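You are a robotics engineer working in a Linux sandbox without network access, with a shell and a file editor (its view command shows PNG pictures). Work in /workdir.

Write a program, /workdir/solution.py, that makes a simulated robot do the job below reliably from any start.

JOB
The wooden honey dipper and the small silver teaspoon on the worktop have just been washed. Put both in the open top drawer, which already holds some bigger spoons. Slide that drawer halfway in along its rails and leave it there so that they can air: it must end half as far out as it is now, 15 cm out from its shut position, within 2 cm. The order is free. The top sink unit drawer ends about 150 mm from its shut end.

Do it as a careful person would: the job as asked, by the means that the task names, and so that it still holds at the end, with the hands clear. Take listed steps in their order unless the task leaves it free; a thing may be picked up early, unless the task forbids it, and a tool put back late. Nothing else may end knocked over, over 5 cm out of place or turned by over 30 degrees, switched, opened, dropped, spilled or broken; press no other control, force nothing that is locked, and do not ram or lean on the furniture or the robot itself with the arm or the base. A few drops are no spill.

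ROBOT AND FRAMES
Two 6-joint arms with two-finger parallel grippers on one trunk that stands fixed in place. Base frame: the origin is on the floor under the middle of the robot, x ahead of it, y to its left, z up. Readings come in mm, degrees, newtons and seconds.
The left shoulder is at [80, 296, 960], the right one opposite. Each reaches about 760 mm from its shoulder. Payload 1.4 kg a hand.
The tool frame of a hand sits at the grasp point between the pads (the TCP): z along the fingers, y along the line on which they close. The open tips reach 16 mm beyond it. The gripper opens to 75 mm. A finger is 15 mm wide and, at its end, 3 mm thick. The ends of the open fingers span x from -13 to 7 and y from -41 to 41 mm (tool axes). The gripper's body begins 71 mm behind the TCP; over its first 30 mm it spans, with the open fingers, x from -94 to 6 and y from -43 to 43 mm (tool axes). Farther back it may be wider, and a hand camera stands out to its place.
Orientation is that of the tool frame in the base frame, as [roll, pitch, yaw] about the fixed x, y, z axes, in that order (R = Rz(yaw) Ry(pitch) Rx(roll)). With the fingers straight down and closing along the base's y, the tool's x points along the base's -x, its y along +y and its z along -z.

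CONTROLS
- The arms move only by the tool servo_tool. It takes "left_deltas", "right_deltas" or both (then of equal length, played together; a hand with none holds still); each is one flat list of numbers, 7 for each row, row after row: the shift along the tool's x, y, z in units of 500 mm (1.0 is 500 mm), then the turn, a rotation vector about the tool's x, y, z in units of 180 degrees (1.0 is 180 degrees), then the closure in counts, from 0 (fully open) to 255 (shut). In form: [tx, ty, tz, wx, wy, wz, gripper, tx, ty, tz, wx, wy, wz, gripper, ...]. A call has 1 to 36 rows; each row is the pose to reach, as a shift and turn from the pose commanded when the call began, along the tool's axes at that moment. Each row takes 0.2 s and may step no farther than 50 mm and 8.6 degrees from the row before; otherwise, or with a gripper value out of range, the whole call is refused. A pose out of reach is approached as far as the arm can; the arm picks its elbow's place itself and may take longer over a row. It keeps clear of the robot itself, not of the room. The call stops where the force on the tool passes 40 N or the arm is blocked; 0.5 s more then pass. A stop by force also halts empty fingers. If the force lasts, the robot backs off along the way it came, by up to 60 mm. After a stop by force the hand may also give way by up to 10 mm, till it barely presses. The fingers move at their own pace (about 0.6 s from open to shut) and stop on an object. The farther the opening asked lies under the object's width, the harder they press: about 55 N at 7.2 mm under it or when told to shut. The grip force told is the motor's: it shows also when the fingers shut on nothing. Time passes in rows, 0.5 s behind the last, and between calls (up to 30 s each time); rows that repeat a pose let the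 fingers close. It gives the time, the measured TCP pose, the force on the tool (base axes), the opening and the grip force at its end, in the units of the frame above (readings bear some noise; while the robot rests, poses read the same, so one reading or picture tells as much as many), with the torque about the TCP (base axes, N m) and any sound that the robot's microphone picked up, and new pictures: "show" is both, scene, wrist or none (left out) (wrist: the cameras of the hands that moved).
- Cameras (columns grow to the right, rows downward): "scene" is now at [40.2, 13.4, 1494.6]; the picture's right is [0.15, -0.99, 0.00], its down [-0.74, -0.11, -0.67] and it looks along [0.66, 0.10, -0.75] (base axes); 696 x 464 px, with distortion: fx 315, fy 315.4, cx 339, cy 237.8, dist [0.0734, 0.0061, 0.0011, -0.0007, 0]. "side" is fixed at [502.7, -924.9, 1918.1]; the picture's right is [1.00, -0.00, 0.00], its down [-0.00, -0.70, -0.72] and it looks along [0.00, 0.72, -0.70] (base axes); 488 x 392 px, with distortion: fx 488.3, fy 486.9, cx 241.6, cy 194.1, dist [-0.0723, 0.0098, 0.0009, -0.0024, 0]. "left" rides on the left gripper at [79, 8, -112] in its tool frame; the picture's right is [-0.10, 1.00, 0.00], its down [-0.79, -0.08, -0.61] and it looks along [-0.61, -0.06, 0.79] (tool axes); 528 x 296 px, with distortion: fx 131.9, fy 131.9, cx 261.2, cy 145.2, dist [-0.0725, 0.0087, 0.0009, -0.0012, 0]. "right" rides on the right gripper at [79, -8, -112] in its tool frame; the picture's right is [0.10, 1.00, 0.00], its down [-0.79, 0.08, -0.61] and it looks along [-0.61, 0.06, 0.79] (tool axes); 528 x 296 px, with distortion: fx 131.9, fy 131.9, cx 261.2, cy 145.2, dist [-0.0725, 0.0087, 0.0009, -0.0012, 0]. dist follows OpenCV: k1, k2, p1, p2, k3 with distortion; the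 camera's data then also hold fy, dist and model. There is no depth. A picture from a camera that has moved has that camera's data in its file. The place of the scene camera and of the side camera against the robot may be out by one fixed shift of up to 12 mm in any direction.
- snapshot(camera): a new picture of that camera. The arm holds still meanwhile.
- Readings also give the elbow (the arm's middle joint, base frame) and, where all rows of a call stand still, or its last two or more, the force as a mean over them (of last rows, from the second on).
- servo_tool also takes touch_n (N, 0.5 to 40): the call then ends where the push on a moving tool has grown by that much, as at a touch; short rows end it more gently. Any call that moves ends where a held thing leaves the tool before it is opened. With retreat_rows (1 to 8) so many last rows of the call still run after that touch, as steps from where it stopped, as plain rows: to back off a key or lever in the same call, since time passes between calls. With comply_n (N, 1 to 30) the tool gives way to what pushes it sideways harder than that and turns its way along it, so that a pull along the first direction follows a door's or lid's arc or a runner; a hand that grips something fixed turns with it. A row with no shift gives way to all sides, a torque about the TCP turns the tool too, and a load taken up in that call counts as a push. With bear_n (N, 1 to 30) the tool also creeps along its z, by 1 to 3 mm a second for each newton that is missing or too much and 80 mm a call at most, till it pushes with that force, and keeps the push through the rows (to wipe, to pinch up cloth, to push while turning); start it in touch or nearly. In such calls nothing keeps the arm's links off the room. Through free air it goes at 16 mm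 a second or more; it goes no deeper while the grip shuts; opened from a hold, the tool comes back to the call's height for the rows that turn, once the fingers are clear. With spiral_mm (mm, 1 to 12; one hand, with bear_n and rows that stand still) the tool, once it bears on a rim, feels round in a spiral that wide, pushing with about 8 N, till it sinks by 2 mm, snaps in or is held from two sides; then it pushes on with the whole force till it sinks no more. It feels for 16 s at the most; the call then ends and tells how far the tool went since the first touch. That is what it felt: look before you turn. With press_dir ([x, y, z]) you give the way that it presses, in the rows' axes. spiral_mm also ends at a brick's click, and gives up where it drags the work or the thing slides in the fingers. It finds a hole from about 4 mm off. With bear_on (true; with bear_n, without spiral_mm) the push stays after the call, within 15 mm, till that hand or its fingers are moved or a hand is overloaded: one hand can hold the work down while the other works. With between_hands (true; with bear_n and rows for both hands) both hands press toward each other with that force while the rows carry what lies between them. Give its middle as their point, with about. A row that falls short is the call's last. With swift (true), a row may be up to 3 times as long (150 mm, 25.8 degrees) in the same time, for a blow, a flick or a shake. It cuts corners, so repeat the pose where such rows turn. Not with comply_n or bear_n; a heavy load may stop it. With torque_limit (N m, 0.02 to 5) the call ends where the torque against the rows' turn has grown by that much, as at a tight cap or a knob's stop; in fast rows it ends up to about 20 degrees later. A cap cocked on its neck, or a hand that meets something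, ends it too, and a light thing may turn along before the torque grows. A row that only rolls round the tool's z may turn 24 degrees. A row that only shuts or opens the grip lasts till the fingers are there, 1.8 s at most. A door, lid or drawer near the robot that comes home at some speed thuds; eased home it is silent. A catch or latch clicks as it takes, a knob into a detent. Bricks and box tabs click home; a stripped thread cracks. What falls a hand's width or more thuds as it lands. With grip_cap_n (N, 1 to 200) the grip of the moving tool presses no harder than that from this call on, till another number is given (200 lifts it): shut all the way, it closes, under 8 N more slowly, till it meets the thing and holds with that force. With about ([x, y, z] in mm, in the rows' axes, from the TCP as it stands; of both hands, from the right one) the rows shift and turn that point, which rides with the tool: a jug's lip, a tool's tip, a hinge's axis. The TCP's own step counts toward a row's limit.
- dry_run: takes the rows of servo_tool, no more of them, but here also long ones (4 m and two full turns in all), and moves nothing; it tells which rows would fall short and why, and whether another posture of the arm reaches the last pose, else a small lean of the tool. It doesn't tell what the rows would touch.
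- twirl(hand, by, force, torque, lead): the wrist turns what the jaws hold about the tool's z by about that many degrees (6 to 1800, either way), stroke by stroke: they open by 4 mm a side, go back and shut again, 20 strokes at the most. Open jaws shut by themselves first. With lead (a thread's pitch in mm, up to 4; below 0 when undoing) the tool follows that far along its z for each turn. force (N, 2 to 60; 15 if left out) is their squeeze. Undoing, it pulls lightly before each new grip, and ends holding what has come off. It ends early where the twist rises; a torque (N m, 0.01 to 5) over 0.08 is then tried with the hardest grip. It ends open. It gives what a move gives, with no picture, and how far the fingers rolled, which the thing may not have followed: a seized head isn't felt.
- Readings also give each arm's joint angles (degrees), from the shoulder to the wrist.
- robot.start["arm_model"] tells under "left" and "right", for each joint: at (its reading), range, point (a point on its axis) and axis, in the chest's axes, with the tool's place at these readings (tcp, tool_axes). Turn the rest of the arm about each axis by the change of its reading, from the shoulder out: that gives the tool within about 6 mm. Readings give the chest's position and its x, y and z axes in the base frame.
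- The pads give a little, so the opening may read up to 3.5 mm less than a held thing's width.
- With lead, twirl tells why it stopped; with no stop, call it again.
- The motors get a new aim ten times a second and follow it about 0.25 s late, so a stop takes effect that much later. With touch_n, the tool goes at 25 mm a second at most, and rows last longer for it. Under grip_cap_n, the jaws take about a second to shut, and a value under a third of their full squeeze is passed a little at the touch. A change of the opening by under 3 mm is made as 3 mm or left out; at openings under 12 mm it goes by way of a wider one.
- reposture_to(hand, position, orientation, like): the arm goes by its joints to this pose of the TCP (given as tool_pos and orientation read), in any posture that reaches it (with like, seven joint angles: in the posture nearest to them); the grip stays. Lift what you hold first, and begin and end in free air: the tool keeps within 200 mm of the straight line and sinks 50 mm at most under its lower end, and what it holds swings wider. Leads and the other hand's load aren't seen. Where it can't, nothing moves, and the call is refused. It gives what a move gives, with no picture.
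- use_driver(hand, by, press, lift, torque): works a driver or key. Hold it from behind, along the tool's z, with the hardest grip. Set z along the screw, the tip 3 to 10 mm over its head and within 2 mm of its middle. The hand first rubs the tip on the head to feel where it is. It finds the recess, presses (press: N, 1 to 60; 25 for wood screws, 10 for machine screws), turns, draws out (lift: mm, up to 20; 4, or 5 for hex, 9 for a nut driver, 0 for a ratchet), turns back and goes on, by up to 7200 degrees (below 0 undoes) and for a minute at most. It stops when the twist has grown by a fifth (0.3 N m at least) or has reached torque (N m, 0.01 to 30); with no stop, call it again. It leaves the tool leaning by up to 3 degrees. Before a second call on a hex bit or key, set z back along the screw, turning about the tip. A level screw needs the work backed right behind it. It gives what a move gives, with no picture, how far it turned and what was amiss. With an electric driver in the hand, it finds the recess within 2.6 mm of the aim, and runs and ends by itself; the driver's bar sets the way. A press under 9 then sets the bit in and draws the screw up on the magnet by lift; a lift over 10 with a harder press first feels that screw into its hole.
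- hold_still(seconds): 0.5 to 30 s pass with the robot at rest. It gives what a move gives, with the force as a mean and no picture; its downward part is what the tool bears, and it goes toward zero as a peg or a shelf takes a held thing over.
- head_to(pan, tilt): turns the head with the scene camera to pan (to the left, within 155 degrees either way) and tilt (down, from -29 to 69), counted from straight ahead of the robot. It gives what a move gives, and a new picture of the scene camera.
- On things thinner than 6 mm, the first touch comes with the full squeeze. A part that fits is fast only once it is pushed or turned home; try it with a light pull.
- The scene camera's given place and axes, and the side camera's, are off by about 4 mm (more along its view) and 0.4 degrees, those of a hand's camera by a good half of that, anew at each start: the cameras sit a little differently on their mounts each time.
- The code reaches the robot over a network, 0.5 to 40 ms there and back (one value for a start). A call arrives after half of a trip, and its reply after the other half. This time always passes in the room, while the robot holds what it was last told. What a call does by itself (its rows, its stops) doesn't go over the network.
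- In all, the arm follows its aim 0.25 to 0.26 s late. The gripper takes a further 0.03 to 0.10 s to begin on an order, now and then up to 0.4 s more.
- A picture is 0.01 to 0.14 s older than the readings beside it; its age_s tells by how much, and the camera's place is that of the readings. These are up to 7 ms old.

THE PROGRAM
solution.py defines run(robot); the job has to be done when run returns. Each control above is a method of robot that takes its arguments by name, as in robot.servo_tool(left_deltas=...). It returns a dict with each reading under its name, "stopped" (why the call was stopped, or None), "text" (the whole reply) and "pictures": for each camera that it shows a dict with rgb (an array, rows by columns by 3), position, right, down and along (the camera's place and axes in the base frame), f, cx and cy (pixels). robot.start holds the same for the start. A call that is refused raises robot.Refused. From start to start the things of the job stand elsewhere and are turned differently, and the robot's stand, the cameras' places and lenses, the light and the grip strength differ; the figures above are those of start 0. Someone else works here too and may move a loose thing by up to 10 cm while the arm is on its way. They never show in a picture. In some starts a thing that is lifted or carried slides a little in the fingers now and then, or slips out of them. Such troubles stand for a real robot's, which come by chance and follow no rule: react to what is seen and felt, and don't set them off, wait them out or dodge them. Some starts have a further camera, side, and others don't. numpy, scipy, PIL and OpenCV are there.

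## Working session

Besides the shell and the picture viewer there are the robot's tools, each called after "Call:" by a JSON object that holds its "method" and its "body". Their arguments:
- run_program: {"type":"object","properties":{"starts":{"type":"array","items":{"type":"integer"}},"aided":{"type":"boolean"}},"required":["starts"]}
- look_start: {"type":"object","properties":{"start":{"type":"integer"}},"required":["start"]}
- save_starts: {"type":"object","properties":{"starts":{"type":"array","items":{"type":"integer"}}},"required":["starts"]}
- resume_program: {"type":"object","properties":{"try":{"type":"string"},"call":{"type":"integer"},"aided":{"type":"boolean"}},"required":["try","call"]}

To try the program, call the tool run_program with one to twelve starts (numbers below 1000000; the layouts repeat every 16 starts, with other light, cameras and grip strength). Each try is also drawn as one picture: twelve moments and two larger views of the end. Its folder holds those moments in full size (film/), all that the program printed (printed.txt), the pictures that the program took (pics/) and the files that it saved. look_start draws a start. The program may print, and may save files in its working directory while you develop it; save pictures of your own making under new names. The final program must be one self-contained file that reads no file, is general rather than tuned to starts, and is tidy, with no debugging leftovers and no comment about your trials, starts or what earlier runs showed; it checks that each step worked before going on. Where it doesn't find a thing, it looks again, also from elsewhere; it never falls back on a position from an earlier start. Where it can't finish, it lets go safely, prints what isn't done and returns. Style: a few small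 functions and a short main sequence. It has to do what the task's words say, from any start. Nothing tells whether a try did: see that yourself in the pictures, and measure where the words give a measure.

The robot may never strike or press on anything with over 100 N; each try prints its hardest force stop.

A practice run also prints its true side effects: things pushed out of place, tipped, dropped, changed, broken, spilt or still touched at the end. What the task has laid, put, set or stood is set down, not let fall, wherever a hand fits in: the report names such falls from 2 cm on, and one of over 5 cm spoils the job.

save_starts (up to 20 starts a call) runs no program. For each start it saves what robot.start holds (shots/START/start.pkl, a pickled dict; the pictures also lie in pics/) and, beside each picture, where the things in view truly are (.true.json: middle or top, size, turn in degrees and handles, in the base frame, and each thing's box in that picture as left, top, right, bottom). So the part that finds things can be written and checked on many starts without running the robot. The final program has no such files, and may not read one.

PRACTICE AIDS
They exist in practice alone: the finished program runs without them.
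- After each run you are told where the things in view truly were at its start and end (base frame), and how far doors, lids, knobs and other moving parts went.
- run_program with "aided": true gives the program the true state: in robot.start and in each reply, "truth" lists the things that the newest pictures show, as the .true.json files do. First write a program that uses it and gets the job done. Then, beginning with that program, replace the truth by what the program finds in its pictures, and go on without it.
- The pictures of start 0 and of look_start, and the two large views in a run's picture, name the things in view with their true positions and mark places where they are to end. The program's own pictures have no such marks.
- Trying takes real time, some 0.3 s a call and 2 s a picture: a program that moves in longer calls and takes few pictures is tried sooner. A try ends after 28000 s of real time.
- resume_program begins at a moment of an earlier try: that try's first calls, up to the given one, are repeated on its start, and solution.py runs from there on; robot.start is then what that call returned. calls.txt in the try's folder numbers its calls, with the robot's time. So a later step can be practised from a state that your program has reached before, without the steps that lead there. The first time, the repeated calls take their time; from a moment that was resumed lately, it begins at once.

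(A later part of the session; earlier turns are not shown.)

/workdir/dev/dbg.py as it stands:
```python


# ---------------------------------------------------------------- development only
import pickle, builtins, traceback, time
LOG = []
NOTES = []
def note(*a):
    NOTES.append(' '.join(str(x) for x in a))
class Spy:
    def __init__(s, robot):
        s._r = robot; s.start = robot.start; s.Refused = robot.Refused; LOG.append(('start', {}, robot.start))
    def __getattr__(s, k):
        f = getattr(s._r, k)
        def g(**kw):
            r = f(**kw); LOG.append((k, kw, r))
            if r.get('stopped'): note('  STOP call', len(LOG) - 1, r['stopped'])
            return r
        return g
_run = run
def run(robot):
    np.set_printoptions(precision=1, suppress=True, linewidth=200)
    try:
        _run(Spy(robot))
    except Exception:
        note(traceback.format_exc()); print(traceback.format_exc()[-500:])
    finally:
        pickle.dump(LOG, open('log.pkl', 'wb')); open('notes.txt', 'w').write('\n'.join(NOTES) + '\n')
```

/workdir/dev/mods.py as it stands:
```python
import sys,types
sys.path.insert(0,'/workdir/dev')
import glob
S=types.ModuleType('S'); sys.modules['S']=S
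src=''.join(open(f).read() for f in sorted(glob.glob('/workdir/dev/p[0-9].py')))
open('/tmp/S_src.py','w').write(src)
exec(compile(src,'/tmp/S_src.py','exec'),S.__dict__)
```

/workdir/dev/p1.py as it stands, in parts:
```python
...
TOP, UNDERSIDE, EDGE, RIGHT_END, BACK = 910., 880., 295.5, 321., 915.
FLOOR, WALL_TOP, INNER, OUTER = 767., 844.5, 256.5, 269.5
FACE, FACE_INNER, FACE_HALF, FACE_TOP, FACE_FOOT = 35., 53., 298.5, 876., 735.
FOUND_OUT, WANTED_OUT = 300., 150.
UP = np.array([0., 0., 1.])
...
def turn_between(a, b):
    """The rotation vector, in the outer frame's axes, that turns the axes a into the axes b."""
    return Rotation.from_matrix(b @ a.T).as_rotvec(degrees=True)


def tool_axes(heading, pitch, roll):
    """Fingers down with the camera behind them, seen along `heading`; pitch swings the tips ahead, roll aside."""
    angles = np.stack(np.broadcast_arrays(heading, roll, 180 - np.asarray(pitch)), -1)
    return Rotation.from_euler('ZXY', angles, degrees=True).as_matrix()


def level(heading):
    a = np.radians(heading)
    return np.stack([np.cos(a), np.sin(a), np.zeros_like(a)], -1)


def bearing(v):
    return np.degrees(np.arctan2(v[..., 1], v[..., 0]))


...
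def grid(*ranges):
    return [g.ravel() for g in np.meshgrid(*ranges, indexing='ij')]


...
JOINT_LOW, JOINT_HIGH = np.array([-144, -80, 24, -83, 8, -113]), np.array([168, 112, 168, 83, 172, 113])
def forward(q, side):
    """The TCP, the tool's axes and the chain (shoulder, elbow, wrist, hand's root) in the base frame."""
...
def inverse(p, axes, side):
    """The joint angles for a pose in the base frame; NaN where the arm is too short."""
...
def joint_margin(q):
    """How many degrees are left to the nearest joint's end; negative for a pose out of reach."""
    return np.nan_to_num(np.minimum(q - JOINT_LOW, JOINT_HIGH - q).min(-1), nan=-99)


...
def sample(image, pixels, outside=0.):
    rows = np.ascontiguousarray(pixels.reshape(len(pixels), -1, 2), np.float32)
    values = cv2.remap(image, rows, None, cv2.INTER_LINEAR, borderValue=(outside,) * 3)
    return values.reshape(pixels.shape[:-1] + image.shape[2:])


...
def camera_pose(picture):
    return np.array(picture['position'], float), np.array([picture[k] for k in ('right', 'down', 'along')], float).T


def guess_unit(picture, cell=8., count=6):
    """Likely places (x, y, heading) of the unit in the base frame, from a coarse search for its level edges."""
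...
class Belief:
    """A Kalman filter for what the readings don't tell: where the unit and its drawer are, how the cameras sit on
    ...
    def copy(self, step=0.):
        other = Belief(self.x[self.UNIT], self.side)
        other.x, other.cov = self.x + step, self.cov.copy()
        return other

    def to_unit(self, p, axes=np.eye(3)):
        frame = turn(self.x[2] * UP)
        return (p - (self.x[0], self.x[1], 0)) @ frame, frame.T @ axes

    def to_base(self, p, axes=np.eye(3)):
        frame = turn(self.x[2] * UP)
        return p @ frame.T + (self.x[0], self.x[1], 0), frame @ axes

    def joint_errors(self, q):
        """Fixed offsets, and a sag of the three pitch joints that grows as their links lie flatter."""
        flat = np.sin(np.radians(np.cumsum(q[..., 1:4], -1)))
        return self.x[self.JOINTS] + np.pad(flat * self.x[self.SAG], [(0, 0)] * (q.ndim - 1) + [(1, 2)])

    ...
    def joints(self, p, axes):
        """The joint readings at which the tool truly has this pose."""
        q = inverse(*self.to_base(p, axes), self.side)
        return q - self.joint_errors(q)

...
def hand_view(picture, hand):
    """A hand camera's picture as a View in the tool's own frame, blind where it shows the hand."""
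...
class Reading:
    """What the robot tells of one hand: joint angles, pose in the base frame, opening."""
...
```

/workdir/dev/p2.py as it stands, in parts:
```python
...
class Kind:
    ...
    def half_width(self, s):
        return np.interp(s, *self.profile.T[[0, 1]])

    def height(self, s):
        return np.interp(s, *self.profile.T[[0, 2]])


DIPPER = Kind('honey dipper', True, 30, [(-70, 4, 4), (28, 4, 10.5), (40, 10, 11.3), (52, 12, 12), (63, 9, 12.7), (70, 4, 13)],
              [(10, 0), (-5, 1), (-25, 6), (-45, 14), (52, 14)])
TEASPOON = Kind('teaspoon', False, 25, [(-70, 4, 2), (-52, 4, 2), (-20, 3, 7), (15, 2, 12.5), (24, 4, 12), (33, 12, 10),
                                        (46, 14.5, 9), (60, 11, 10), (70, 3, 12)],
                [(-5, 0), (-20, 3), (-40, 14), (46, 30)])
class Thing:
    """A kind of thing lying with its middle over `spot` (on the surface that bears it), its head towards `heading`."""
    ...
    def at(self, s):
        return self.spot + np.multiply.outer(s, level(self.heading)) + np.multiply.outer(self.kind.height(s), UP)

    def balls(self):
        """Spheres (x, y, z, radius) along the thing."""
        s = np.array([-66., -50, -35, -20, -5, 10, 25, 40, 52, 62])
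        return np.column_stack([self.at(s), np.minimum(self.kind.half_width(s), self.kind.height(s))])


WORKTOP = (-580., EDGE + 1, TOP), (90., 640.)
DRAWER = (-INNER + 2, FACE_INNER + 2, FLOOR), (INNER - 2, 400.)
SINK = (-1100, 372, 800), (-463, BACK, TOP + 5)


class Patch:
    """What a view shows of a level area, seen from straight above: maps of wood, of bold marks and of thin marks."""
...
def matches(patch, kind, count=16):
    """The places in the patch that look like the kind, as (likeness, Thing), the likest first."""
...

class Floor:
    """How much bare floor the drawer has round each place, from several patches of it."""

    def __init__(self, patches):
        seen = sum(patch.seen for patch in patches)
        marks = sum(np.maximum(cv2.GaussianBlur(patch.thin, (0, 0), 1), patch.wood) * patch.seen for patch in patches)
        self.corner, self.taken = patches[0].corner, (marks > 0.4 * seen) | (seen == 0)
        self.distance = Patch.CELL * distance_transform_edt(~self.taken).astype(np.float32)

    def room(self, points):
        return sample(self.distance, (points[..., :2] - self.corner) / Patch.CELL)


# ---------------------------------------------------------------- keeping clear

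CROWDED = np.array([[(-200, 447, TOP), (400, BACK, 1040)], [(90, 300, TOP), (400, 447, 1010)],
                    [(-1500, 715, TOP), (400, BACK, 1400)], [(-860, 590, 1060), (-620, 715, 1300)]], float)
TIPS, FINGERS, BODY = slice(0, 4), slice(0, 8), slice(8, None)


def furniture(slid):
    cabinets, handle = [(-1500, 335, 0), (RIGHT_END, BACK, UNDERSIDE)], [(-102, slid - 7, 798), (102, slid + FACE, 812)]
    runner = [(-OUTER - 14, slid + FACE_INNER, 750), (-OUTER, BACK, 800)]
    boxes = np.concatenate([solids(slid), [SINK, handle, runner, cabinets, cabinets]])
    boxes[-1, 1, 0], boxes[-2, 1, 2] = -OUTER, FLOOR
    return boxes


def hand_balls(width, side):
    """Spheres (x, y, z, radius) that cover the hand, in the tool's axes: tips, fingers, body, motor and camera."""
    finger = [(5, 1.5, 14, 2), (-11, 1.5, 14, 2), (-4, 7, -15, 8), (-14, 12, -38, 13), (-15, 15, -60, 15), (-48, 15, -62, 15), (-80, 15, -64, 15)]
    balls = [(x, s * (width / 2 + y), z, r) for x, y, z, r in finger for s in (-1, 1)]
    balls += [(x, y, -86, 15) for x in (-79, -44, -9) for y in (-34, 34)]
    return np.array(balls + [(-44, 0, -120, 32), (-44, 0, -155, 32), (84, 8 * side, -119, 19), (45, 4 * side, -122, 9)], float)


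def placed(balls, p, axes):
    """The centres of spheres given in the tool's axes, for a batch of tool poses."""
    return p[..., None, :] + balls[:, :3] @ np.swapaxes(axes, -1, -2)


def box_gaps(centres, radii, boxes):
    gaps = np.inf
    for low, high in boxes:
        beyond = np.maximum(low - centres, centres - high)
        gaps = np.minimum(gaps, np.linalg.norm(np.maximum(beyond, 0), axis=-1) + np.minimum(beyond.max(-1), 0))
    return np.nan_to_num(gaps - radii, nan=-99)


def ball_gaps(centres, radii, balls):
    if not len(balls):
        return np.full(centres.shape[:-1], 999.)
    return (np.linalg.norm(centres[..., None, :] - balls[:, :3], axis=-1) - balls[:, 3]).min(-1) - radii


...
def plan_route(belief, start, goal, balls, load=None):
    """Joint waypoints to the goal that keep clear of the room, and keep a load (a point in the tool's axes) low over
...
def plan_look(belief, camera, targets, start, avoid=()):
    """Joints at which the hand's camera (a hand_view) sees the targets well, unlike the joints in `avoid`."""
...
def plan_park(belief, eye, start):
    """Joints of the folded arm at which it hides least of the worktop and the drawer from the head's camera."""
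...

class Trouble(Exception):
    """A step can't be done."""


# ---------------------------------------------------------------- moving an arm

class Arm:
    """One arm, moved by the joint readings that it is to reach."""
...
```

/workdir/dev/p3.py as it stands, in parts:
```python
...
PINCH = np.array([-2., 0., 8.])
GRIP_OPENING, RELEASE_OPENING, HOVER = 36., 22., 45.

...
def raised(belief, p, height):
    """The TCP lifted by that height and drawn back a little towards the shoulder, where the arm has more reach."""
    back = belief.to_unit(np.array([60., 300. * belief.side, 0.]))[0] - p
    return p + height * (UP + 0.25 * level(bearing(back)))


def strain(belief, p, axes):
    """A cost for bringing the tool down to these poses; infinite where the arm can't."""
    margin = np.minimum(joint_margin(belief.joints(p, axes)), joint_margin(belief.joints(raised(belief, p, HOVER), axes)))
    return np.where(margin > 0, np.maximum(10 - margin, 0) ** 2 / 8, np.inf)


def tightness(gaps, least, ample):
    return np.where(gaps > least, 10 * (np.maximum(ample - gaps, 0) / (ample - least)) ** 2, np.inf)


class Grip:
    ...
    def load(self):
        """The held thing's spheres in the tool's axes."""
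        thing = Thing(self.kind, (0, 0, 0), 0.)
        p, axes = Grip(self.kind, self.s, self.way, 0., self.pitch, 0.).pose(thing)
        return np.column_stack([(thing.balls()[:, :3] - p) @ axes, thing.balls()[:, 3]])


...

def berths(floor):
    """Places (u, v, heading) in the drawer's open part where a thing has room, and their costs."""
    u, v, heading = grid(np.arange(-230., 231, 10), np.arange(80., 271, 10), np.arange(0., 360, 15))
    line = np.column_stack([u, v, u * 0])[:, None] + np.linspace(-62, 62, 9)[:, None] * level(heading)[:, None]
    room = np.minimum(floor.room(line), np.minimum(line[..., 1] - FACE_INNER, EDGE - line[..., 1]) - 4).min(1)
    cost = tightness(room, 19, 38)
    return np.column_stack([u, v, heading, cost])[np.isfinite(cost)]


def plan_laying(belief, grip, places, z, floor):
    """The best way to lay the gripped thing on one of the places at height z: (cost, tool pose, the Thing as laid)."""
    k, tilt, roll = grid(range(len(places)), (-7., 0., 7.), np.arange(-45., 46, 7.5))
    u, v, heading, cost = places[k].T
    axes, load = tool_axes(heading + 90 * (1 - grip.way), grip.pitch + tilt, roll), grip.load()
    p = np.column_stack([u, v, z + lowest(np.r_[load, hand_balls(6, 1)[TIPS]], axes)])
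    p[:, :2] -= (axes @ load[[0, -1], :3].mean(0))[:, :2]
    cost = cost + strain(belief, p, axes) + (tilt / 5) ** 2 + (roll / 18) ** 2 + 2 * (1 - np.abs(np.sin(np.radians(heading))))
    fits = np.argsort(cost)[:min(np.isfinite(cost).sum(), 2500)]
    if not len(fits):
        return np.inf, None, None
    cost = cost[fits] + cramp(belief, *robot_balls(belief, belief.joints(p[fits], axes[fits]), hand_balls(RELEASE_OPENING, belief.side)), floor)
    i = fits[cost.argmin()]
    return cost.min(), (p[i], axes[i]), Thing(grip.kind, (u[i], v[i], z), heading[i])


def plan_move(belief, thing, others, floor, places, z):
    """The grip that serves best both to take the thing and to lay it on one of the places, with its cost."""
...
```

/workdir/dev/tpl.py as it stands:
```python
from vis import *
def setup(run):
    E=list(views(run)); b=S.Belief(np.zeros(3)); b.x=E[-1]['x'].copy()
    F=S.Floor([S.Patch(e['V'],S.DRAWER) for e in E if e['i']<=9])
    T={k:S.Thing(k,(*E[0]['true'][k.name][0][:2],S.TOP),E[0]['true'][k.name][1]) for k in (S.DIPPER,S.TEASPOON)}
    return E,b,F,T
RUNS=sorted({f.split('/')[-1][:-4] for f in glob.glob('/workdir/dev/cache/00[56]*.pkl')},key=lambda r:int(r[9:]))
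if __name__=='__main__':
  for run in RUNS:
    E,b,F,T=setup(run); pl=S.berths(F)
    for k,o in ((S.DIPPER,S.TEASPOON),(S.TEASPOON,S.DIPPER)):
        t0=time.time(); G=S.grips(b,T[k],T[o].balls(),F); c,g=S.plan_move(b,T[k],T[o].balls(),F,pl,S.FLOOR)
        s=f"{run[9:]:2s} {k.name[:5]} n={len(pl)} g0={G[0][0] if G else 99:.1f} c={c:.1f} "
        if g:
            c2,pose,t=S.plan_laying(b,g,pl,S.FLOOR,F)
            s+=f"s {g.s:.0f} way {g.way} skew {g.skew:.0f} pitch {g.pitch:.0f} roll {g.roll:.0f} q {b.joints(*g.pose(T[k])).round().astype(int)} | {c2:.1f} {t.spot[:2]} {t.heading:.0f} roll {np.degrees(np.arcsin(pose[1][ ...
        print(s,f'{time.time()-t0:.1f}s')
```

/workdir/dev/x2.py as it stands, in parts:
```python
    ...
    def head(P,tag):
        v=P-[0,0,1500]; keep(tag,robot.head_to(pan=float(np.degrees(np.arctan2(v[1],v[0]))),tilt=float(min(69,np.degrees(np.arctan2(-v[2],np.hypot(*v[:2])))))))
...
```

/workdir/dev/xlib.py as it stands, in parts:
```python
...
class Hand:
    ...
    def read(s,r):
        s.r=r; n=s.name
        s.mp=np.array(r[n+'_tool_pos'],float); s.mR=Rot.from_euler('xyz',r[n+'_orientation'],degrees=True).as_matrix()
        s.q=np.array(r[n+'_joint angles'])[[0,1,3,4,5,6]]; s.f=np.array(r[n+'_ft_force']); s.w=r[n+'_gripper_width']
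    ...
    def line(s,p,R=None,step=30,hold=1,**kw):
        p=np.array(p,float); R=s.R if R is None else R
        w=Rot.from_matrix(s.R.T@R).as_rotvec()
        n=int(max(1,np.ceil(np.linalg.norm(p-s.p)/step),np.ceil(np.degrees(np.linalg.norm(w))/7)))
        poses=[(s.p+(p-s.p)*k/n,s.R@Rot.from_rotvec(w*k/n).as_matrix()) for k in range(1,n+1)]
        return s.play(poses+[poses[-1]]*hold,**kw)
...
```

```bash
cd /workdir/dev; python3 - <<'E'
s=open('p3.py').read()
s=s.replace('''def berths(floor):
    """Places (u, v, heading) in the drawer's open part where a thing has room, and their costs."""
    u, v, heading = grid(np.arange(-230., 231, 10), np.arange(80., 271, 10), np.arange(0., 360, 15))
''','''def berths(belief, floor):
    """Places (u, v, heading, cost) in the drawer's open part, not too far from the arm, where a thing has room."""
    u, v, heading = grid(np.arange(-228., 229, 12), np.arange(90., 271, 20), np.arange(0., 360, 15))
''')
s=s.replace('''    cost = tightness(room, 19, 38)
    return np.column_stack([u, v, heading, cost])[np.isfinite(cost)]''','''    cost = tightness(room, 19, 38) + 2 * (1 - np.abs(np.sin(np.radians(heading))))
    return np.column_stack([u, v, heading, cost])[np.isfinite(cost) & (np.linalg.norm(line[:, 4] - belief.foot(), axis=1) < 740)]''')
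s=s.replace(" + (roll / 18) ** 2 + 2 * (1 - np.abs(np.sin(np.radians(heading))))"," + (roll / 18) ** 2")
s=s.replace('''    back = belief.to_unit(np.array([60., 300. * belief.side, 0.]))[0] - p
    return p + height * (UP + 0.25 * level(bearing(back)))''','''    return p + height * (UP + 0.25 * level(bearing(belief.foot() - p)))''')
s+='''

def plan_push(belief):
    """The tool's pose in which its shut tips touch the drawer's front as found, and can follow it all the way."""
    u, heading, pitch, roll = grid(np.arange(-260., 261, 20), np.arange(30., 151, 10), np.arange(30., 81, 10), (-15., 0., 15.))
    axes, balls = tool_axes(heading, pitch, roll), hand_balls(0, belief.side)
    tips = placed(balls[TIPS], np.zeros(3), axes)
    p = np.column_stack([u, np.full_like(u, FACE - 2), np.full_like(u, 835)]) - tips[np.arange(len(u)), tips[..., 1].argmax(1)]
    margin = np.min([joint_margin(belief.joints(p + (0, v, 0), axes)) for v in (-50, 70, 190)], 0)
    gap = box_gaps(placed(balls[BODY], p, axes), balls[BODY, 3], furniture(0.)).min(-1)
    cost = tightness(margin, 2, 15) + tightness(gap, 10, 35) + 15 * (1 - axes[:, 1, 2]) + (u / 150) ** 2 + (roll / 15) ** 2 + 99 * (np.abs(u) < 135)
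    if not np.isfinite(cost.min()):
        raise Trouble('the drawer is out of reach')
    return p[cost.argmin()], axes[cost.argmin()]
'''
open('p3.py','w').write(s)
s=open('p1.py').read()
s=s.replace('''    def joint_errors(self, q):''','''    def foot(self):
        """The point on the floor under the arm's shoulder."""
        return self.to_unit(np.array([60., 300. * self.side, 0.]))[0]

    def joint_errors(self, q):''')
open('p1.py','w').write(s)
s=open('p2.py').read()
a=s.index('# ---------------------------------------------------------------- moving an arm')
s=s[:a].rstrip()+'\n'
open('p2.py','w').write(s)
E
cat > p4.py <<'E'


# ---------------------------------------------------------------- moving an arm

class Arm:
    """One arm, moved by the joint readings that it is to reach."""

    def __init__(self, robot, name):
        self.robot, self.name, self.side = robot, name, 1 if name == 'left' else -1
        self.now = Reading(robot.start, name)
        self.aim, self.closure, self.lag = (self.now.p, self.now.axes), 0., np.zeros(6)

    def play(self, poses, **options):
        """Run through poses in the base frame in one call."""
        p0, axes0 = self.aim
        rows = [(*((p - p0) @ axes0 / 500), *(axes0.T @ turn_between(axes0, axes) / 180), self.closure) for p, axes in poses]
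        reply = self.robot.servo_tool(**{self.name + '_deltas': np.ravel(rows).tolist()}, **options)
        self.now = Reading(reply, self.name)
        self.aim = (self.now.p, self.now.axes) if reply['stopped'] else poses[-1]
        if reply['stopped']:
            raise Mishap(f"the {self.name} arm was stopped ({reply['stopped']})")

    def follow(self, waypoints, step=40., **options):
        """Go through joint waypoints in rows of at most `step` mm."""
        start = inverse(*self.aim, self.side)
        knots = np.array([self.now.q if np.isnan(start).any() else start, *waypoints])
        q = np.concatenate([np.linspace(a, b, 60) for a, b in zip(knots, knots[1:])])
        p, axes, _ = forward(q, self.side)
        turned = np.degrees(Rotation.from_matrix(axes[1:] @ np.swapaxes(axes[:-1], 1, 2)).magnitude())
        way = np.r_[0, np.cumsum(np.maximum(np.linalg.norm(np.diff(p, axis=0), axis=1) / step, turned / min(7, step / 4)))]
        marks = np.r_[np.linspace(0, way[-1], int(way[-1]) + 2)[1:], way[-1]]
        poses = list(zip(*forward(np.column_stack([np.interp(marks, way, joint) for joint in q.T]), self.side)[:2]))
        for first in range(0, len(poses), 36):
            self.play(poses[first:first + 36], **options)

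    def settle(self, q, within, tries, step=10.):
        """Go the short way to the joint readings q, aiming off by as much as the soft joints fall short."""
        for _ in range(tries):
            self.follow([q + self.lag], step)
            self.lag = np.clip(self.lag + q - self.now.q, -2.5, 2.5)
            if np.linalg.norm(forward(q, self.side)[0] - self.now.p) < within:
                break

    def open_to(self, width):
        """Set the opening for the following moves."""
        self.closure = float(np.clip(255 * (1 - width / 75), 0, 255))

    def work_fingers(self, width):
        self.open_to(width)
        self.play([self.aim] * 4)

    def rise(self):
        """Lift the hand from where it starts to above the worktop's level."""
        low, high = (inverse(np.r_[self.now.p[:2], z], self.now.axes, self.side) for z in (TOP + 30, TOP + 105))
        self.follow([low, np.minimum(high, JOINT_HIGH - 3)])


# ---------------------------------------------------------------- the job

class Job:
    """What is known of the room, and the steps of the work."""

    def __init__(self, robot):
        self.robot, self.arms = robot, [Arm(robot, 'left'), Arm(robot, 'right')]
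        self.things, self.looked_from = {}, []

    def find_unit(self):
        """Find the sink unit, and give the picking to the arm that is nearer to the free part of its worktop."""
        picture = self.robot.start['pictures']['scene']
        for arm in self.arms:
            arm.rise()
        for pan in (None, 0., 45., -45., 90.):
            if pan is not None:
                picture = self.robot.head_to(pan=pan, tilt=48.)['pictures']['scene']
            beliefs = [Belief(guess) for guess in guess_unit(picture)]
            fits = [belief.learn(picture)[1].sum() for belief in beliefs]
            note('unit', np.round(fits))
            if max(fits) > 55:
                break
        else:
            raise Trouble('the sink unit is not to be seen')
        self.belief, self.eye = beliefs[np.argmax(fits)], camera_pose(picture)[0]
        self.arm, self.other = self.arms[::1 if self.belief.to_base(np.array([-280., 400, 0]))[0][1] > 0 else -1]
        self.belief.side = self.arm.side
        self.camera = hand_view(self.robot.start['pictures'][self.arm.name], Reading(self.robot.start, self.arm.name))
        self.other.follow([FOLDED])

    def go(self, q, grip=None):
        """Take the working arm through free air to the joints q."""
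        balls = hand_balls(75 if grip is None else 10, self.arm.side)
        if grip is None:
            self.arm.follow(plan_route(self.belief, self.arm.now.q, q, balls))
        else:
            self.arm.follow(plan_route(self.belief, self.arm.now.q, q, np.r_[balls, grip.load()], PINCH), 25.)
        self.arm.lag = np.zeros(6)

    def learn(self, picture, hand=None):
        """Take in the picture if the unit's edges fit it well. Gives its View and whether they did."""
        belief = self.belief.copy()
        fit = belief.learn(picture, hand)[1]
        note('learn', len(fit), round(fit.mean(), 2), belief.x[3:4], belief.x[10:16])
        if fit.mean() > 0.38:
            self.belief = belief
        return self.belief.view(picture, hand), fit.mean() > 0.38

    def head_look(self, target):
        way = self.belief.to_base(np.array(target, float))[0] - self.eye
        tilt = np.degrees(np.arctan2(-way[2], np.hypot(*way[:2])))
        return self.learn(self.robot.head_to(pan=float(bearing(way)), tilt=float(min(tilt, 68)))['pictures']['scene'])

    def overview(self):
        """Move the working arm out of the way and look at the worktop and the drawer with the head."""
        self.go(plan_park(self.belief, self.belief.to_unit(self.eye)[0], self.arm.now.q))
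        return self.head_look((-130, 280, 880))[0]

    def hand_look(self, targets=None):
        """A picture from the hand, from a new place that shows the targets, or else from where it is."""
        if targets is not None:
            self.looked_from.append(plan_look(self.belief, self.camera, targets, self.arm.now.q, self.looked_from))
            self.go(self.looked_from[-1])
        return self.learn(self.robot.snapshot(camera=self.arm.name)['pictures'][self.arm.name], self.arm.now)

    def survey(self):
        """Find the things, learn how the hand truly stands from the drawer's edges, and map the drawer's floor."""
        view = self.overview()
        self.things = {kind: spot(view, kind, WORKTOP) for kind in (DIPPER, TEASPOON)}
        patches = [Patch(view, DRAWER)]
        for _ in range(7):
            view, fitted = self.hand_look(spread((-250, 60), (100, 290), FLOOR + 40))
            patches += [Patch(view, DRAWER)] * int(fitted)
            if len(patches) == 4:
                self.floor = Floor(patches)
                return
        raise Trouble("the hand's camera doesn't make out the drawer")

    def search(self, kind):
        """Look for the kind on the worktop and in the drawer, with the head and then from several places with the hand."""
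        worktop, drawer = spread((-480, 310), (-60, 560), TOP + 2), spread((-230, 70), (200, 290), FLOOR + 2)
        for targets in (None, worktop, drawer, worktop, drawer):
            view = self.overview() if targets is None else self.hand_look(targets)[0]
            thing = spot(view, kind, WORKTOP) or spot(view, kind, DRAWER, self.floor.is_new)
            if thing:
                return thing
        raise Trouble(f'the {kind.name} is not to be found')

    def hover(self, thing):
        """Bring the open hand over the thing and look at it afresh, until it lies where the grip was planned for."""
        others = np.reshape([other.balls() for kind, other in self.things.items() if other and kind is not thing.kind], (-1, 4))
        for _ in range(4):
            cost, grip = plan_move(self.belief, thing, others, self.floor, berths(self.belief, self.floor), FLOOR)
            if grip is None:
                raise Trouble(f'the {thing.kind.name} is out of reach')
            note('grip', thing.kind.name, thing.spot, thing.heading, round(cost, 1), {k: v for k, v in vars(grip).items() if k != 'kind'})
            p, axes = grip.pose(thing)
            self.arm.open_to(75)
            self.go(self.belief.joints(raised(self.belief, p, LOOK), axes), None)
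            seen = spot(self.hand_look()[0], thing.kind, WORKTOP if thing.spot[2] == TOP else DRAWER, thing.is_near, 0.4)
            if seen is None:
                raise Mishap(f'the {thing.kind.name} has gone from its place')
            note('seen', seen.spot, seen.heading)
            if thing.gap(seen) < 15 and np.isfinite(strain(self.belief, *grip.pose(seen))):
                return seen, grip
            thing = seen
        raise Mishap(f"the {thing.kind.name} doesn't keep its place")

    def lower(self, p, axes):
        """Bring the tool from above down to a pose in which the tips or their load just touch."""
        self.arm.settle(self.belief.joints(raised(self.belief, p, 16), axes), 3, 3)
        self.arm.settle(self.belief.joints(p - UP, axes), 2, 3, 6.)
        note('lowered', self.belief.pose(self.arm.now.q)[0] - p, self.arm.lag)

    def lift(self, height):
        p, axes = self.belief.pose(self.arm.now.q)
        self.arm.follow([self.belief.joints(raised(self.belief, p, height), axes)], 12.)

    def check_hold(self, kind):
        note('width', self.arm.now.width)
        if not 0.5 < self.arm.now.width < 32:
            raise Mishap(f'the {kind.name} is not in the hand')

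    def pick(self, thing):
        thing, grip = self.hover(thing)
        self.arm.open_to(GRIP_OPENING)
        self.lower(*grip.pose(thing))
        self.arm.work_fingers(0)
        self.check_hold(thing.kind)
        self.lift(HOVER)
        self.check_hold(thing.kind)
        return grip

    def lay(self, grip):
        """Carry the gripped thing into the drawer and set it down there. Gives it as it should now lie."""
        cost, pose, thing = plan_laying(self.belief, grip, berths(self.belief, self.floor), FLOOR, self.floor)
        p, axes = pose
        note('lay', round(cost, 1), thing.spot, thing.heading, self.belief.joints(p, axes))
        self.go(self.belief.joints(raised(self.belief, p, HOVER), axes), grip)
        self.check_hold(grip.kind)
        self.lower(p, axes)
        self.arm.work_fingers(self.arm.now.width + 16)
        p = p - 20 * axes[:, 2]
        self.arm.follow([self.belief.joints(p, axes), self.belief.joints(raised(self.belief, p, HOVER), axes)], 10.)
        self.arm.work_fingers(75)
        return thing

    def stow(self, kind):
        """Put the kind into the drawer, and see that it lies there."""
        for _ in range(8):
            thing = self.things[kind] = self.things[kind] or self.search(kind)
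            if thing.spot[2] == FLOOR:
                self.floor.add(thing)
                return
            self.things[kind] = None
            try:
                laid = self.lay(self.pick(thing))
                self.things[kind] = spot(self.hand_look()[0], kind, DRAWER, laid.is_near, 0.4)
            except Mishap as mishap:
                note('MISHAP', mishap)
                self.let_go()
        raise Trouble(f"the {kind.name} can't be brought into the drawer")

    def let_go(self):
        self.arm.work_fingers(GRIP_OPENING)
        self.lift(HOVER)
        self.arm.work_fingers(75)

    def measure_drawer(self, expected):
        """How far the drawer has been pushed in, from a head picture."""
        self.belief.expect_slid(expected)
        if not self.head_look((0, 150, 850))[1]:
            raise Trouble("the drawer can't be made out")
        note('slid', expected, self.belief.x[Belief.SLID])
        return self.belief.x[Belief.SLID]

    def slide_drawer(self):
        """Push the drawer's front with the free hand's shut tips, in ever shorter strokes, each measured by sight."""
        self.go(plan_park(self.belief, self.belief.to_unit(self.eye)[0], self.arm.now.q))
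        arm, rough, wanted = self.other, Belief(self.belief.x[Belief.UNIT], self.other.side), FOUND_OUT - WANTED_OUT
        p, axes = plan_push(rough)
        note('push', p, axes[:, 2], rough.joints(p, axes))

        def stroke(start, end, step):
            arm.follow([rough.joints(p + (0, v, 0), axes) for v in np.linspace(start, end, 6)[1:]], step)
        arm.open_to(0)
        arm.follow(plan_route(rough, arm.now.q, rough.joints(p - (0, 50, 0), axes), hand_balls(75, arm.side)))
        aim, more, offset = -50., wanted + 10, 0.
        for _ in range(8):
            stroke(aim, aim + more, 8.)
            aim += more
            followed = rough.pose(arm.now.q)[0][1] - p[1]
            slid = self.measure_drawer(followed + offset)
            offset, more = slid - followed, 0.9 * (wanted - slid)
            if more < 3:
                break
        stroke(aim, aim - 90, 15.)
        rough.x[Belief.SLID] = slid
        arm.follow(plan_route(rough, arm.now.q, FOLDED, hand_balls(0, arm.side)))
        return FOUND_OUT - self.measure_drawer(slid)


def run(robot):
    job = Job(robot)
    job.find_unit()
    job.survey()
    for kind in (DIPPER, TEASPOON):
        job.stow(kind)
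    print('out', job.slide_drawer())
E
python3 - <<'E'
s=open('p2.py').read()
s=s.replace('''class Trouble(Exception):
    """A step can't be done."""
''','''class Trouble(Exception):
    """A step can't be done."""


class Mishap(Trouble):
    """A step went wrong, but is worth another try."""
''')
s=s.replace('''        return np.column_stack([self.at(s), np.minimum(self.kind.half_width(s), self.kind.height(s))])
''','''        return np.column_stack([self.at(s), np.minimum(self.kind.half_width(s), self.kind.height(s))])

    def gap(self, other):
        """How far the ends of another sighting lie from this one's."""
        return np.linalg.norm(self.balls()[[0, -1], :2] - other.balls()[[0, -1], :2], axis=1).max()

    def is_near(self, other):
        return self.gap(other) < 50
''')
s=s.replace('''class Floor:''','''def spot(view, kind, area, plausible=None, least=0.58):
    """The thing of that kind that the view shows in the area, or None."""
    found = matches(Patch(view, area), kind)
    note('  spot', kind.name, area[0][2], [(round(float(score), 2), thing.spot[:2], thing.heading) for score, thing in found[:2]])
    return next((thing for score, thing in found if score > least and (plausible is None or plausible(thing))), None)


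def spread(low, high, z):
    """Points spread over a level rectangle."""
    return np.column_stack(grid(np.linspace(low[0], high[0], 5), np.linspace(low[1], high[1], 4), [z]))


class Floor:''')
s=s.replace('''        self.distance = Patch.CELL * distance_transform_edt(~self.taken).astype(np.float32)

    def room(self, points):
        return sample(self.distance, (points[..., :2] - self.corner) / Patch.CELL)
''','''        self.distance = Patch.CELL * distance_transform_edt(~self.taken).astype(np.float32)

    def room(self, points):
        return sample(self.distance, (points[..., :2] - self.corner) / Patch.CELL)

    def is_new(self, thing):
        """Whether the thing lies mostly where the floor was bare."""
        return np.median(self.room(thing.balls()[None])) > 6

    def add(self, thing):
        rows, columns = np.indices(self.distance.shape)
        cells = np.dstack([self.corner + Patch.CELL * np.dstack([columns, rows]), np.full(rows.shape, FLOOR + 8)])
        self.distance = np.clip(ball_gaps(cells, 2, thing.balls()), 0, self.distance).astype(np.float32)
''')
s=s.replace("corner, self.taken = patches[0].corner, (marks","corner, taken = patches[0].corner, (marks").replace("~self.taken","~taken")
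open('p2.py','w').write(s)
s=open('p3.py').read()
s=s.replace("GRIP_OPENING, RELEASE_OPENING, HOVER = 36., 22., 45.","GRIP_OPENING, RELEASE_OPENING, HOVER, LOOK = 36., 22., 45., 60.\nFOLDED = np.array([-60., -10, 100, 80, 90, 0])")
s=s.replace("raised(belief, p, HOVER), axes)))\n    return np.where","raised(belief, p, LOOK), axes)))\n    return np.where")
open('p3.py','w').write(s)
s=open('p1.py').read()
s=s.replace('''    def to_unit(self, p''','''    def expect_slid(self, slid, spread=15.):
        """Forget where the drawer was: it is now pushed in by about that much."""
        self.cov[self.SLID], self.cov[:, self.SLID] = 0, 0
        self.x[self.SLID], self.cov[self.SLID, self.SLID] = slid, spread ** 2

    def to_unit(self, p''')
open('p1.py','w').write(s)
s=open('mods.py').read()
s=s.replace("exec(compile","S.note=lambda *a:None\nexec(compile")
open('mods.py','w').write(s)
s=open('dbg.py').read()
s=s.replace("NOTES.append(' '.join(str(x) for x in a))","NOTES.append(f'[{len(LOG)-1}] '+' '.join(str(x) for x in a).replace('np.float64','').replace('np.int64','').replace('array',''))")
open('dbg.py','w').write(s)
E
sed -i 's/S.berths(F)/S.berths(b,F)/' tpl.py
cat > mk.sh <<'E'
cd /workdir; cat dev/p1.py dev/p2.py dev/p3.py dev/p4.py dev/dbg.py > solution.py; python3 -m pyflakes solution.py 2>/dev/null; python3 -c "import ast;ast.parse(open('solution.py').read())"
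E
sh mk.sh; python3 - <<'E'
from tpl import *
for run in (RUNS[0],RUNS[3],RUNS[8]):
    E,b,F,T=setup(run); r=S.Belief(b.x[:3],-1); p,a=S.plan_push(r); print(p,a[:,2],r.joints(p,a),r.joints(p+(0,150,0),a))
    t0=time.time(); pl=S.berths(b,F); print(len(pl),S.plan_move(b,T[S.TEASPOON],T[S.DIPPER].balls(),F,pl,S.FLOOR)[0],time.time()-t0); F.add(S.Thing(S.DIPPER,(-60,190,S.FLOOR),225.)); print(len(S.berths(b,F)),F.is_new(S.Thing(S.DIPPER,(-60,190,S.FLOOR),225.)),F.is_new(S.Thing(S.DIPPER,(20,190,S.FLOOR),90.)))
    print(S.plan_move(b,T[S.TEASPOON],T[S.DIPPER].balls(),F,S.berths(b,F),S.FLOOR)[0])
E
```

```text
[138.8  17.3 826.6] [ 0.2  1.  -0.2] [-18.7  56.1  95.6 -45.   37.3 -13.4] [ -4.8  71.9  61.9 -30.9  50.7  -8.3]
746 5.727852529253286 2.5662379264831543
128 False True
18.79195284106225
[138.5  17.3 826.6] [ 0.   1.  -0.2] [-14.   46.8 116.5 -54.2  32.  -16.4] [  0.9  60.3  87.2 -43.6  46.3  -9.7]
1118 1.2193291529711865 1.032762050628662
362 False True
3.526702974921234
[-141.2   17.3  826.6] [ 0.2  1.  -0.2] [ 53.2  50.6 111.5 -60.8  63.4  -5.1] [ 62.6  71.   64.8 -35.3  72.6  -3.2]
1468 0.8550820226470845 0.36551785469055176
724 False True
0.8550820226470845
```

Call:
{"method": "run_program", "body": {"starts": [8,3,0], "aided": true}}

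```text
start 8: the program ran to its end; ended at 136 s after 58 calls; force stops 0; side effects: none; picture: runs/007_start8/film.png
truly, at the start (base frame, mm): honey dipper middle [194.0, 552.0, 922.0], turned -154.0 degrees; top sink unit drawer inside top [479.0, 491.0, 768.0], turned 0.0 degrees; teaspoon middle [94.0, 687.0, 917.0], turned 162.0 degrees; top sink unit drawer middle [479.0, 425.0, 787.0], slid to 300.0 (shut 0.0, open 475.0); spoon middle [340.0, 390.0, 776.0], turned 88.0 degrees; spoon middle [280.0, 380.0, 776.0], turned 93.0 degrees; bar spoon middle [580.0, 440.0, 771.0], turned 89.0 degrees; used mug middle [620.0, 568.0, 957.0], turned 90.0 degrees; measuring cup middle [670.0, 620.0, 793.0], turned 95.0 degrees
truly, at the end (base frame, mm): honey dipper middle [504.0, 524.0, 779.0], turned -120.0 degrees; teaspoon middle [414.0, 528.0, 775.0], turned 62.0 degrees; top sink unit drawer middle [479.0, 574.0, 787.0], slid to 150.6 (shut 0.0, open 475.0); tap spout middle [-250.0, 950.0, 1182.0], turned to 0.0 degrees (shut 0.0, open 60.0)
truly, parts that move: top sink unit drawer slides from 0 (shut) to 475 (open) mm: 300 at the start, 150.6 to 300 on the way, 150.6 at the end; tap spout turns from 0 (shut) to 60 (open) degrees: 0 at the start, 0 to 0 on the way, 0 at the end; second sink unit drawer slides from 0 (shut) to 475 (open) mm: 0 at the start, 0 to 0 on the way, 0 at the end; spray bottle trigger turns from 0 (shut) to 20 (open) degrees: -0 at the start, -0 to -0 on the way, -0 at the end
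out 150.74612957122113

start 3: the program ran to its end; ended at 127 s after 62 calls; force stops 0; side effects: none; picture: runs/007_start3/film.png
truly, at the start (base frame, mm): honey dipper middle [576.0, 225.0, 922.0], turned -20.0 degrees; top sink unit drawer inside top [686.0, 9.0, 768.0], turned -45.0 degrees; teaspoon middle [460.0, 305.0, 917.0], turned 28.0 degrees; top sink unit drawer middle [639.0, -38.0, 787.0], slid to 300.0 (shut 0.0, open 475.0); spoon middle [467.0, 71.0, 776.0], turned 48.0 degrees; spoon middle [516.0, 35.0, 776.0], turned 43.0 degrees; bar spoon middle [721.0, -99.0, 771.0], turned 44.0 degrees
truly, at the end (base frame, mm): honey dipper middle [636.0, 48.0, 779.0], turned -105.0 degrees; teaspoon middle [698.0, 19.0, 775.0], turned -91.0 degrees; top sink unit drawer middle [745.0, 68.0, 787.0], slid to 150.0 (shut 0.0, open 475.0); tap spout middle [495.0, 849.0, 1182.0], turned to 0.0 degrees (shut 0.0, open 60.0); plug middle [412.0, 1034.0, 926.0], turned -45.0 degrees; tap lever middle [592.0, 862.0, 982.0], turned to 0.0 degrees (shut 0.0, open 40.0); measuring jug middle [161.0, 1109.0, 982.0], turned -15.0 degrees
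truly, parts that move: top sink unit drawer slides from 0 (shut) to 475 (open) mm: 300 at the start, 150 to 300 on the way, 150 at the end; second sink unit drawer slides from 0 (shut) to 475 (open) mm: 0 at the start, 0 to 0 on the way, 0 at the end; tap spout turns from 0 (shut) to 60 (open) degrees: 0 at the start, 0 to 0 on the way, 0 at the end; tap lever turns from 0 (shut) to 40 (open) degrees: 0 at the start, 0 to 0 on the way, 0 at the end
out 149.71820307961607

start 0: the program ran to its end; ended at 140 s after 76 calls; force stops 1, the hardest at 40 N; side effects: none; picture: runs/007_start0/film.png
truly, at the start (base frame, mm): honey dipper middle [616.0, 77.0, 922.0], turned 139.0 degrees; top sink unit drawer inside top [756.0, -62.0, 768.0], turned -45.0 degrees; teaspoon middle [511.0, 252.0, 917.0], turned 95.0 degrees; top sink unit drawer middle [709.0, -109.0, 787.0], slid to 300.0 (shut 0.0, open 475.0); spoon middle [537.0, 0.0, 776.0], turned 48.0 degrees; spoon middle [587.0, -35.0, 776.0], turned 43.0 degrees
truly, at the end (base frame, mm): honey dipper middle [624.0, -105.0, 779.0], turned 179.0 degrees; top sink unit drawer inside top [756.0, -62.0, 768.0], turned -45.0 degrees; teaspoon middle [525.0, -54.0, 776.0], turned 53.0 degrees; top sink unit drawer middle [709.0, -109.0, 787.0], slid to 300.0 (shut 0.0, open 475.0); spoon middle [537.0, 0.0, 776.0], turned 48.0 degrees; spoon middle [587.0, -35.0, 776.0], turned 43.0 degrees; bar spoon middle [792.0, -170.0, 771.0], turned 44.0 degrees; used mug middle [924.0, -179.0, 957.0], turned 45.0 degrees
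truly, parts that move: top sink unit drawer slides from 0 (shut) to 475 (open) mm: 300 at the start, 300 to 300 on the way, 300 at the end; second sink unit drawer slides from 0 (shut) to 475 (open) mm: 0 at the start, 0 to 0 on the way, 0 at the end; tap spout turns from 0 (shut) to 60 (open) degrees: 0 at the start, 0 to 0 on the way, 0 at the end; tap lever turns from 0 (shut) to 40 (open) degrees: 0 at the start, 0 to 0 on the way, 0 at the end; spray bottle trigger turns from 0 (shut) to 20 (open) degrees: -0 at the start, -0 to -0 on the way, -0 at the end
last):
  File "solution.py", line 1065, in run
    _run(Spy(robot))
    ~~~~^^^^^^^^^^^^
  File "solution.py", line 1041, in run
    job.stow(kind)
    ~~~~~~~~^^^^^^
  File "solution.py", line 984, in stow
    thing = self.things[kind] = self.things[kind] or self.search(kind)
                                                     ~~~~~~~~~~~^^^^^^
  File "solution.py", line 920, in search
    raise Trouble(f'the {kind.name} is not to be found')
<run_path>.Trouble: the teaspoon is not to be found
```

```bash
cd /workdir; cut -c1-220 runs/007_start0/notes.txt | head -70; echo; cut -c1-200 runs/007_start3/notes.txt | grep -v learn
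```

```text
[2] unit [97. 95. 97. 95. 97. 43.]
[5] learn 140 0.83 [0.4] [0. 0. 0. 0. 0. 0.]
[5]   spot honey dipper 910.0 [(1.07, ([-196.3,  307. ]), (183.25)), (0.7, ([-203. ,  307.1]), (-0.75))]
[5]   spot teaspoon 910.0 [(0.98, ([-395.8,  356.4]), (140.75)), (0.6, ([-398.8,  360.3]), (309.5))]
[7] learn 83 0.67 [0.3] [-0.4  0.8  0.6  2.1  0.2 -1.3]
[9] learn 93 0.58 [0.1] [-0.6  0.6  0.4  2.9  0.4 -1.5]
[11] learn 68 0.54 [-0.1] [-1.4  1.3 -0.6  3.7 -0.3 -2.2]
[11] grip honey dipper [-196.3  307.   910. ] 183.25 5.6 {'s': (10.0), 'way': (-1), 'skew': (0.0), 'pitch': (40.0), 'roll': (0.0)}
[13] learn 84 0.71 [0.3] [-1.4  1.3 -0.6  3.9 -0.6 -2.1]
[13]   spot honey dipper 910.0 [(1.03, ([-195.8,  308.2]), (183.25)), (0.5, ([-208.2,  308.9]), (6.75))]
[13] seen [-195.8  308.2  910. ] 183.25
[18] lowered [-0.1  1.2  0.1] [ 0.1  1.3  0.  -0.2  0.   0. ]
[19] width 6.5
[20]   STOP call 20 stopped in row 5 (left hand): the force on the tool passed its limit at 40 N (the readings are from after the stop); the commanded pose is now the measured one
[20] MISHAP the left arm was stopped (stopped in row 5 (left hand): the force on the tool passed its limit at 40 N (the readings are from after the stop); the commanded pose is now the measured one)
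[25] learn 140 0.77 [0.2] [-1.4  1.3 -0.6  3.9 -0.6 -2.1]
[25]   spot honey dipper 910.0 [(1.05, ([-199.1,  306.7]), (183.5)), (0.68, ([-205. ,  306.2]), (-2.0))]
[25] grip honey dipper [-199.1  306.7  910. ] 183.5 5.3 {'s': (10.0), 'way': (-1), 'skew': (0.0), 'pitch': (40.0), 'roll': (0.0)}
[27] learn 81 0.74 [0.5] [-1.4  1.4 -0.7  4.  -0.7 -2.1]
[27]   spot honey dipper 910.0 [(0.99, ([-199.8,  306.4]), (182.0)), (0.45, ([-212.4,  306.4]), (4.0))]
[27] seen [-199.8  306.4  910. ] 182.0
[33] lowered [0.6 0.2 1.1] [-0.3  1.2 -0.1 -0.3 -0.1  0. ]
[34] width 6.5
[35] width 6.5
[35] lay 2.8 [-60. 190. 767.] 225.0 [36.6 78.5 32.  21.1 98.1 42.4]
[36] width 6.5
[41] lowered [ 3.7 -0.1  4.8] [-0.2  2.4 -1.6  2.3 -0.4 -0.3]
[45] learn 44 0.57 [0.8] [-1.2  1.6 -0.7  3.8 -0.7 -1.7]
[45]   spot honey dipper 767.0 [(0.74, ([-61.3, 181.9]), (223.25)), (0.3, ([-98.4, 154.2]), (212.75))]
[45] grip teaspoon [-395.8  356.4  910. ] 140.75 17.1 {'s': (-5.0), 'way': (-1), 'skew': (0.0), 'pitch': (20.0), 'roll': (5.0)}
[47] learn 34 0.62 [0.9] [-1.1  1.8 -0.8  3.6 -0.7 -1.6]
[47]   spot teaspoon 910.0 [(0.65, ([-401.6,  357. ]), (141.25)), (0.25, ([-423.6,  379.5]), (313.25))]
[47] seen [-401.6  357.   910. ] 141.25
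[53] lowered [-13.9 -11.2  -0.9] [ 1.3  2.5 -2.5  2.5  0.7 -0.3]
[54] width 2.1
[55] width 2.1
[55] lay 15.5 [-168.  150.  767.] 90.0 [ 38.4  67.7  41.8  53.6  75.8 -96.1]
[56] width 2.1
[62] lowered [-6.4 -1.3 -7.5] [-0.8  2.5 -2.5  2.5 -0.3 -0.9]
[66] learn 60 0.63 [0.9] [-1.1  1.6 -0.8  3.8 -0.6 -1.6]
[66]   spot teaspoon 767.0 [(0.48, ([ 88.3, 164.3]), (96.0)), (0.38, ([-66.8, 185.1]), (222.0))]
[68] learn 140 0.8 [0.9] [-1.1  1.6 -0.8  3.9 -0.6 -1.6]
[68]   spot teaspoon 910.0 [(0.38, ([-54.3, 466.1]), (186.75)), (0.2, ([ 35.3, 591.9]), (185.25))]
[68]   spot teaspoon 767.0 [(0.48, ([ 98.7, 313.1]), (93.25)), (0.47, ([-173.7,  150.3]), (108.0))]
[70] learn 68 0.38 [1.] [-1.   1.8 -1.   3.9 -0.7 -1.5]
[70]   spot teaspoon 910.0 [(0.25, ([-151.6,  439.9]), (33.25)), (0.25, ([-151. ,  440.2]), (32.5))]
[70]   spot teaspoon 767.0 [(0.08, ([-196.7,  283.4]), (6.75)), (0.06, ([-158.3,  293. ]), (181.25))]
[72] learn 76 0.8 [0.9] [-1.   1.4 -0.7  4.  -0.6 -1.6]
[72]   spot teaspoon 910.0 []
[72]   spot teaspoon 767.0 [(0.6, ([ 94. , 322.8]), (93.25)), (0.44, ([-173.9,  142.2]), (104.0))]
[74] learn 26 0.58 [0.9] [-1.   1.4 -0.7  4.  -0.7 -1.6]
[74]   spot teaspoon 910.0 [(0.27, ([-373. ,  297.8]), (178.0)), (0.12, ([-392. ,  295.6]), (-0.75))]
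[74]   spot teaspoon 767.0 [(0.07, ([-66.2, 123.7]), (149.25)), (-0.0, ([ 12.6, 109.6]), (30.5))]
[76] learn 83 0.59 [0.6] [-0.9  1.2 -0.6  4.1 -0.6 -1.5]
[76]   spot teaspoon 910.0 []
[76]   spot teaspoon 767.0 [(0.46, ([-178.7,  150.3]), (108.0)), (0.34, ([ 90. , 329.8]), (93.25))]
[76] Traceback (most recent call last):
  File "solution.py", line 1065, in run
    _run(Spy(robot))
    ~~~~^^^^^^^^^^^^
  File "solution.py", line 1041, in run
    job.stow(kind)
    ~~~~~~~~^^^^^^
  File "solution.py", line 984, in stow
    thing = self.things[kind] = self.things[kind] or self.search(kind)
                                                     ~~~~~~~~~~~^^^^^^
  File "solution.py", line 920, in search
    raise Trouble(f'the {kind.name} is not to be found')
<run_path>.Trouble: the teaspoon is not to be found


[2] unit [102. 102. 102.  21. 102.  20.]
[5]   spot honey dipper 910.0 [(1.15, ([-228.9,  383. ]), (25.25)), (0.81, ([-229.1,  381.8]), (208.0))]
[5]   spot teaspoon 910.0 [(1.09, ([-367.3,  359.5]), (74.5)), (0.54, ([-361.9,  372.2]), (252.0))]
[13] grip honey dipper [-228.9  383.   910. ] 25.25 2.6 {'s': (10.0), 'way': (1), 'skew': (0.0), 'pitch': (35.0), 'roll': (0.0)}
[15]   spot honey dipper 910.0 [(1.23, ([-228.4,  384.3]), (25.25)), (0.73, ([-232.1,  382. ]), (204.0))]
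[15] seen [-228.4  384.3  910. ] 25.25
[19] lowered [ 0.5 -0.4  0.4] [-0.1  1.   0.6 -0.6 -0.4  0.1]
[20] width 5.9
[21] width 5.9
[21] lay 0.4 [-60. 150. 767.] 300.0 [ 33.1  68.9  43.8  44.   56.  -70. ]
[22] width 5.9
[27] lowered [ 3.4 -1.   2.9] [-0.1  1.3  0.7  0.2  0.2  0.1]
[31]   spot honey dipper 767.0 [(1.23, ([-59.7, 146.6]), (299.25)), (0.78, ([-65. , 155.1]), (119.25))]
[31] grip teaspoon [-367.3  359.5  910. ] 74.5 3.1 {'s': (-5.0), 'way': (1), 'skew': (0.0), 'pitch': (25.0), 'roll': (0.0)}
[33]   spot teaspoon 910.0 [(0.85, ([-370.8,  361.5]), (75.5)), (0.56, ([-370.4,  369.8]), (258.75))]
[33] seen [-370.8  361.5  910. ] 75.5
[38] lowered [0.  0.2 0.9] [-0.2  1.3  1.  -1.1  0.3  0.3]
[39] width 5.0
[40] width 5.0
[40] lay 2.1 [  0. 170. 767.] 315.0 [ 37.5  73.5  36.4  33.3  79.8 -56.6]
[41] width 5.0
[47] lowered [ 2.6 -1.1  0.7] [ 0.1  1.2 -0.9  1.2  0.2  0.3]
[51]   spot teaspoon 767.0 [(0.63, ([ 91.4, 268.3]), (96.75)), (0.62, ([ -2.8, 173.3]), (316.0))]
[52] push [138.5  17.3 826.6] [ 0.   1.  -0.2] [-13.7  46.9 116.4 -54.4  32.4 -16.2]
[55] slid 101.79429255785696 98.46309284012068
[57] slid 146.80363677940295 145.87011602511518
[59] slid 150.41719177703834 150.24235526989472
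[62] slid 150.24235526989472 150.28179692038393
```

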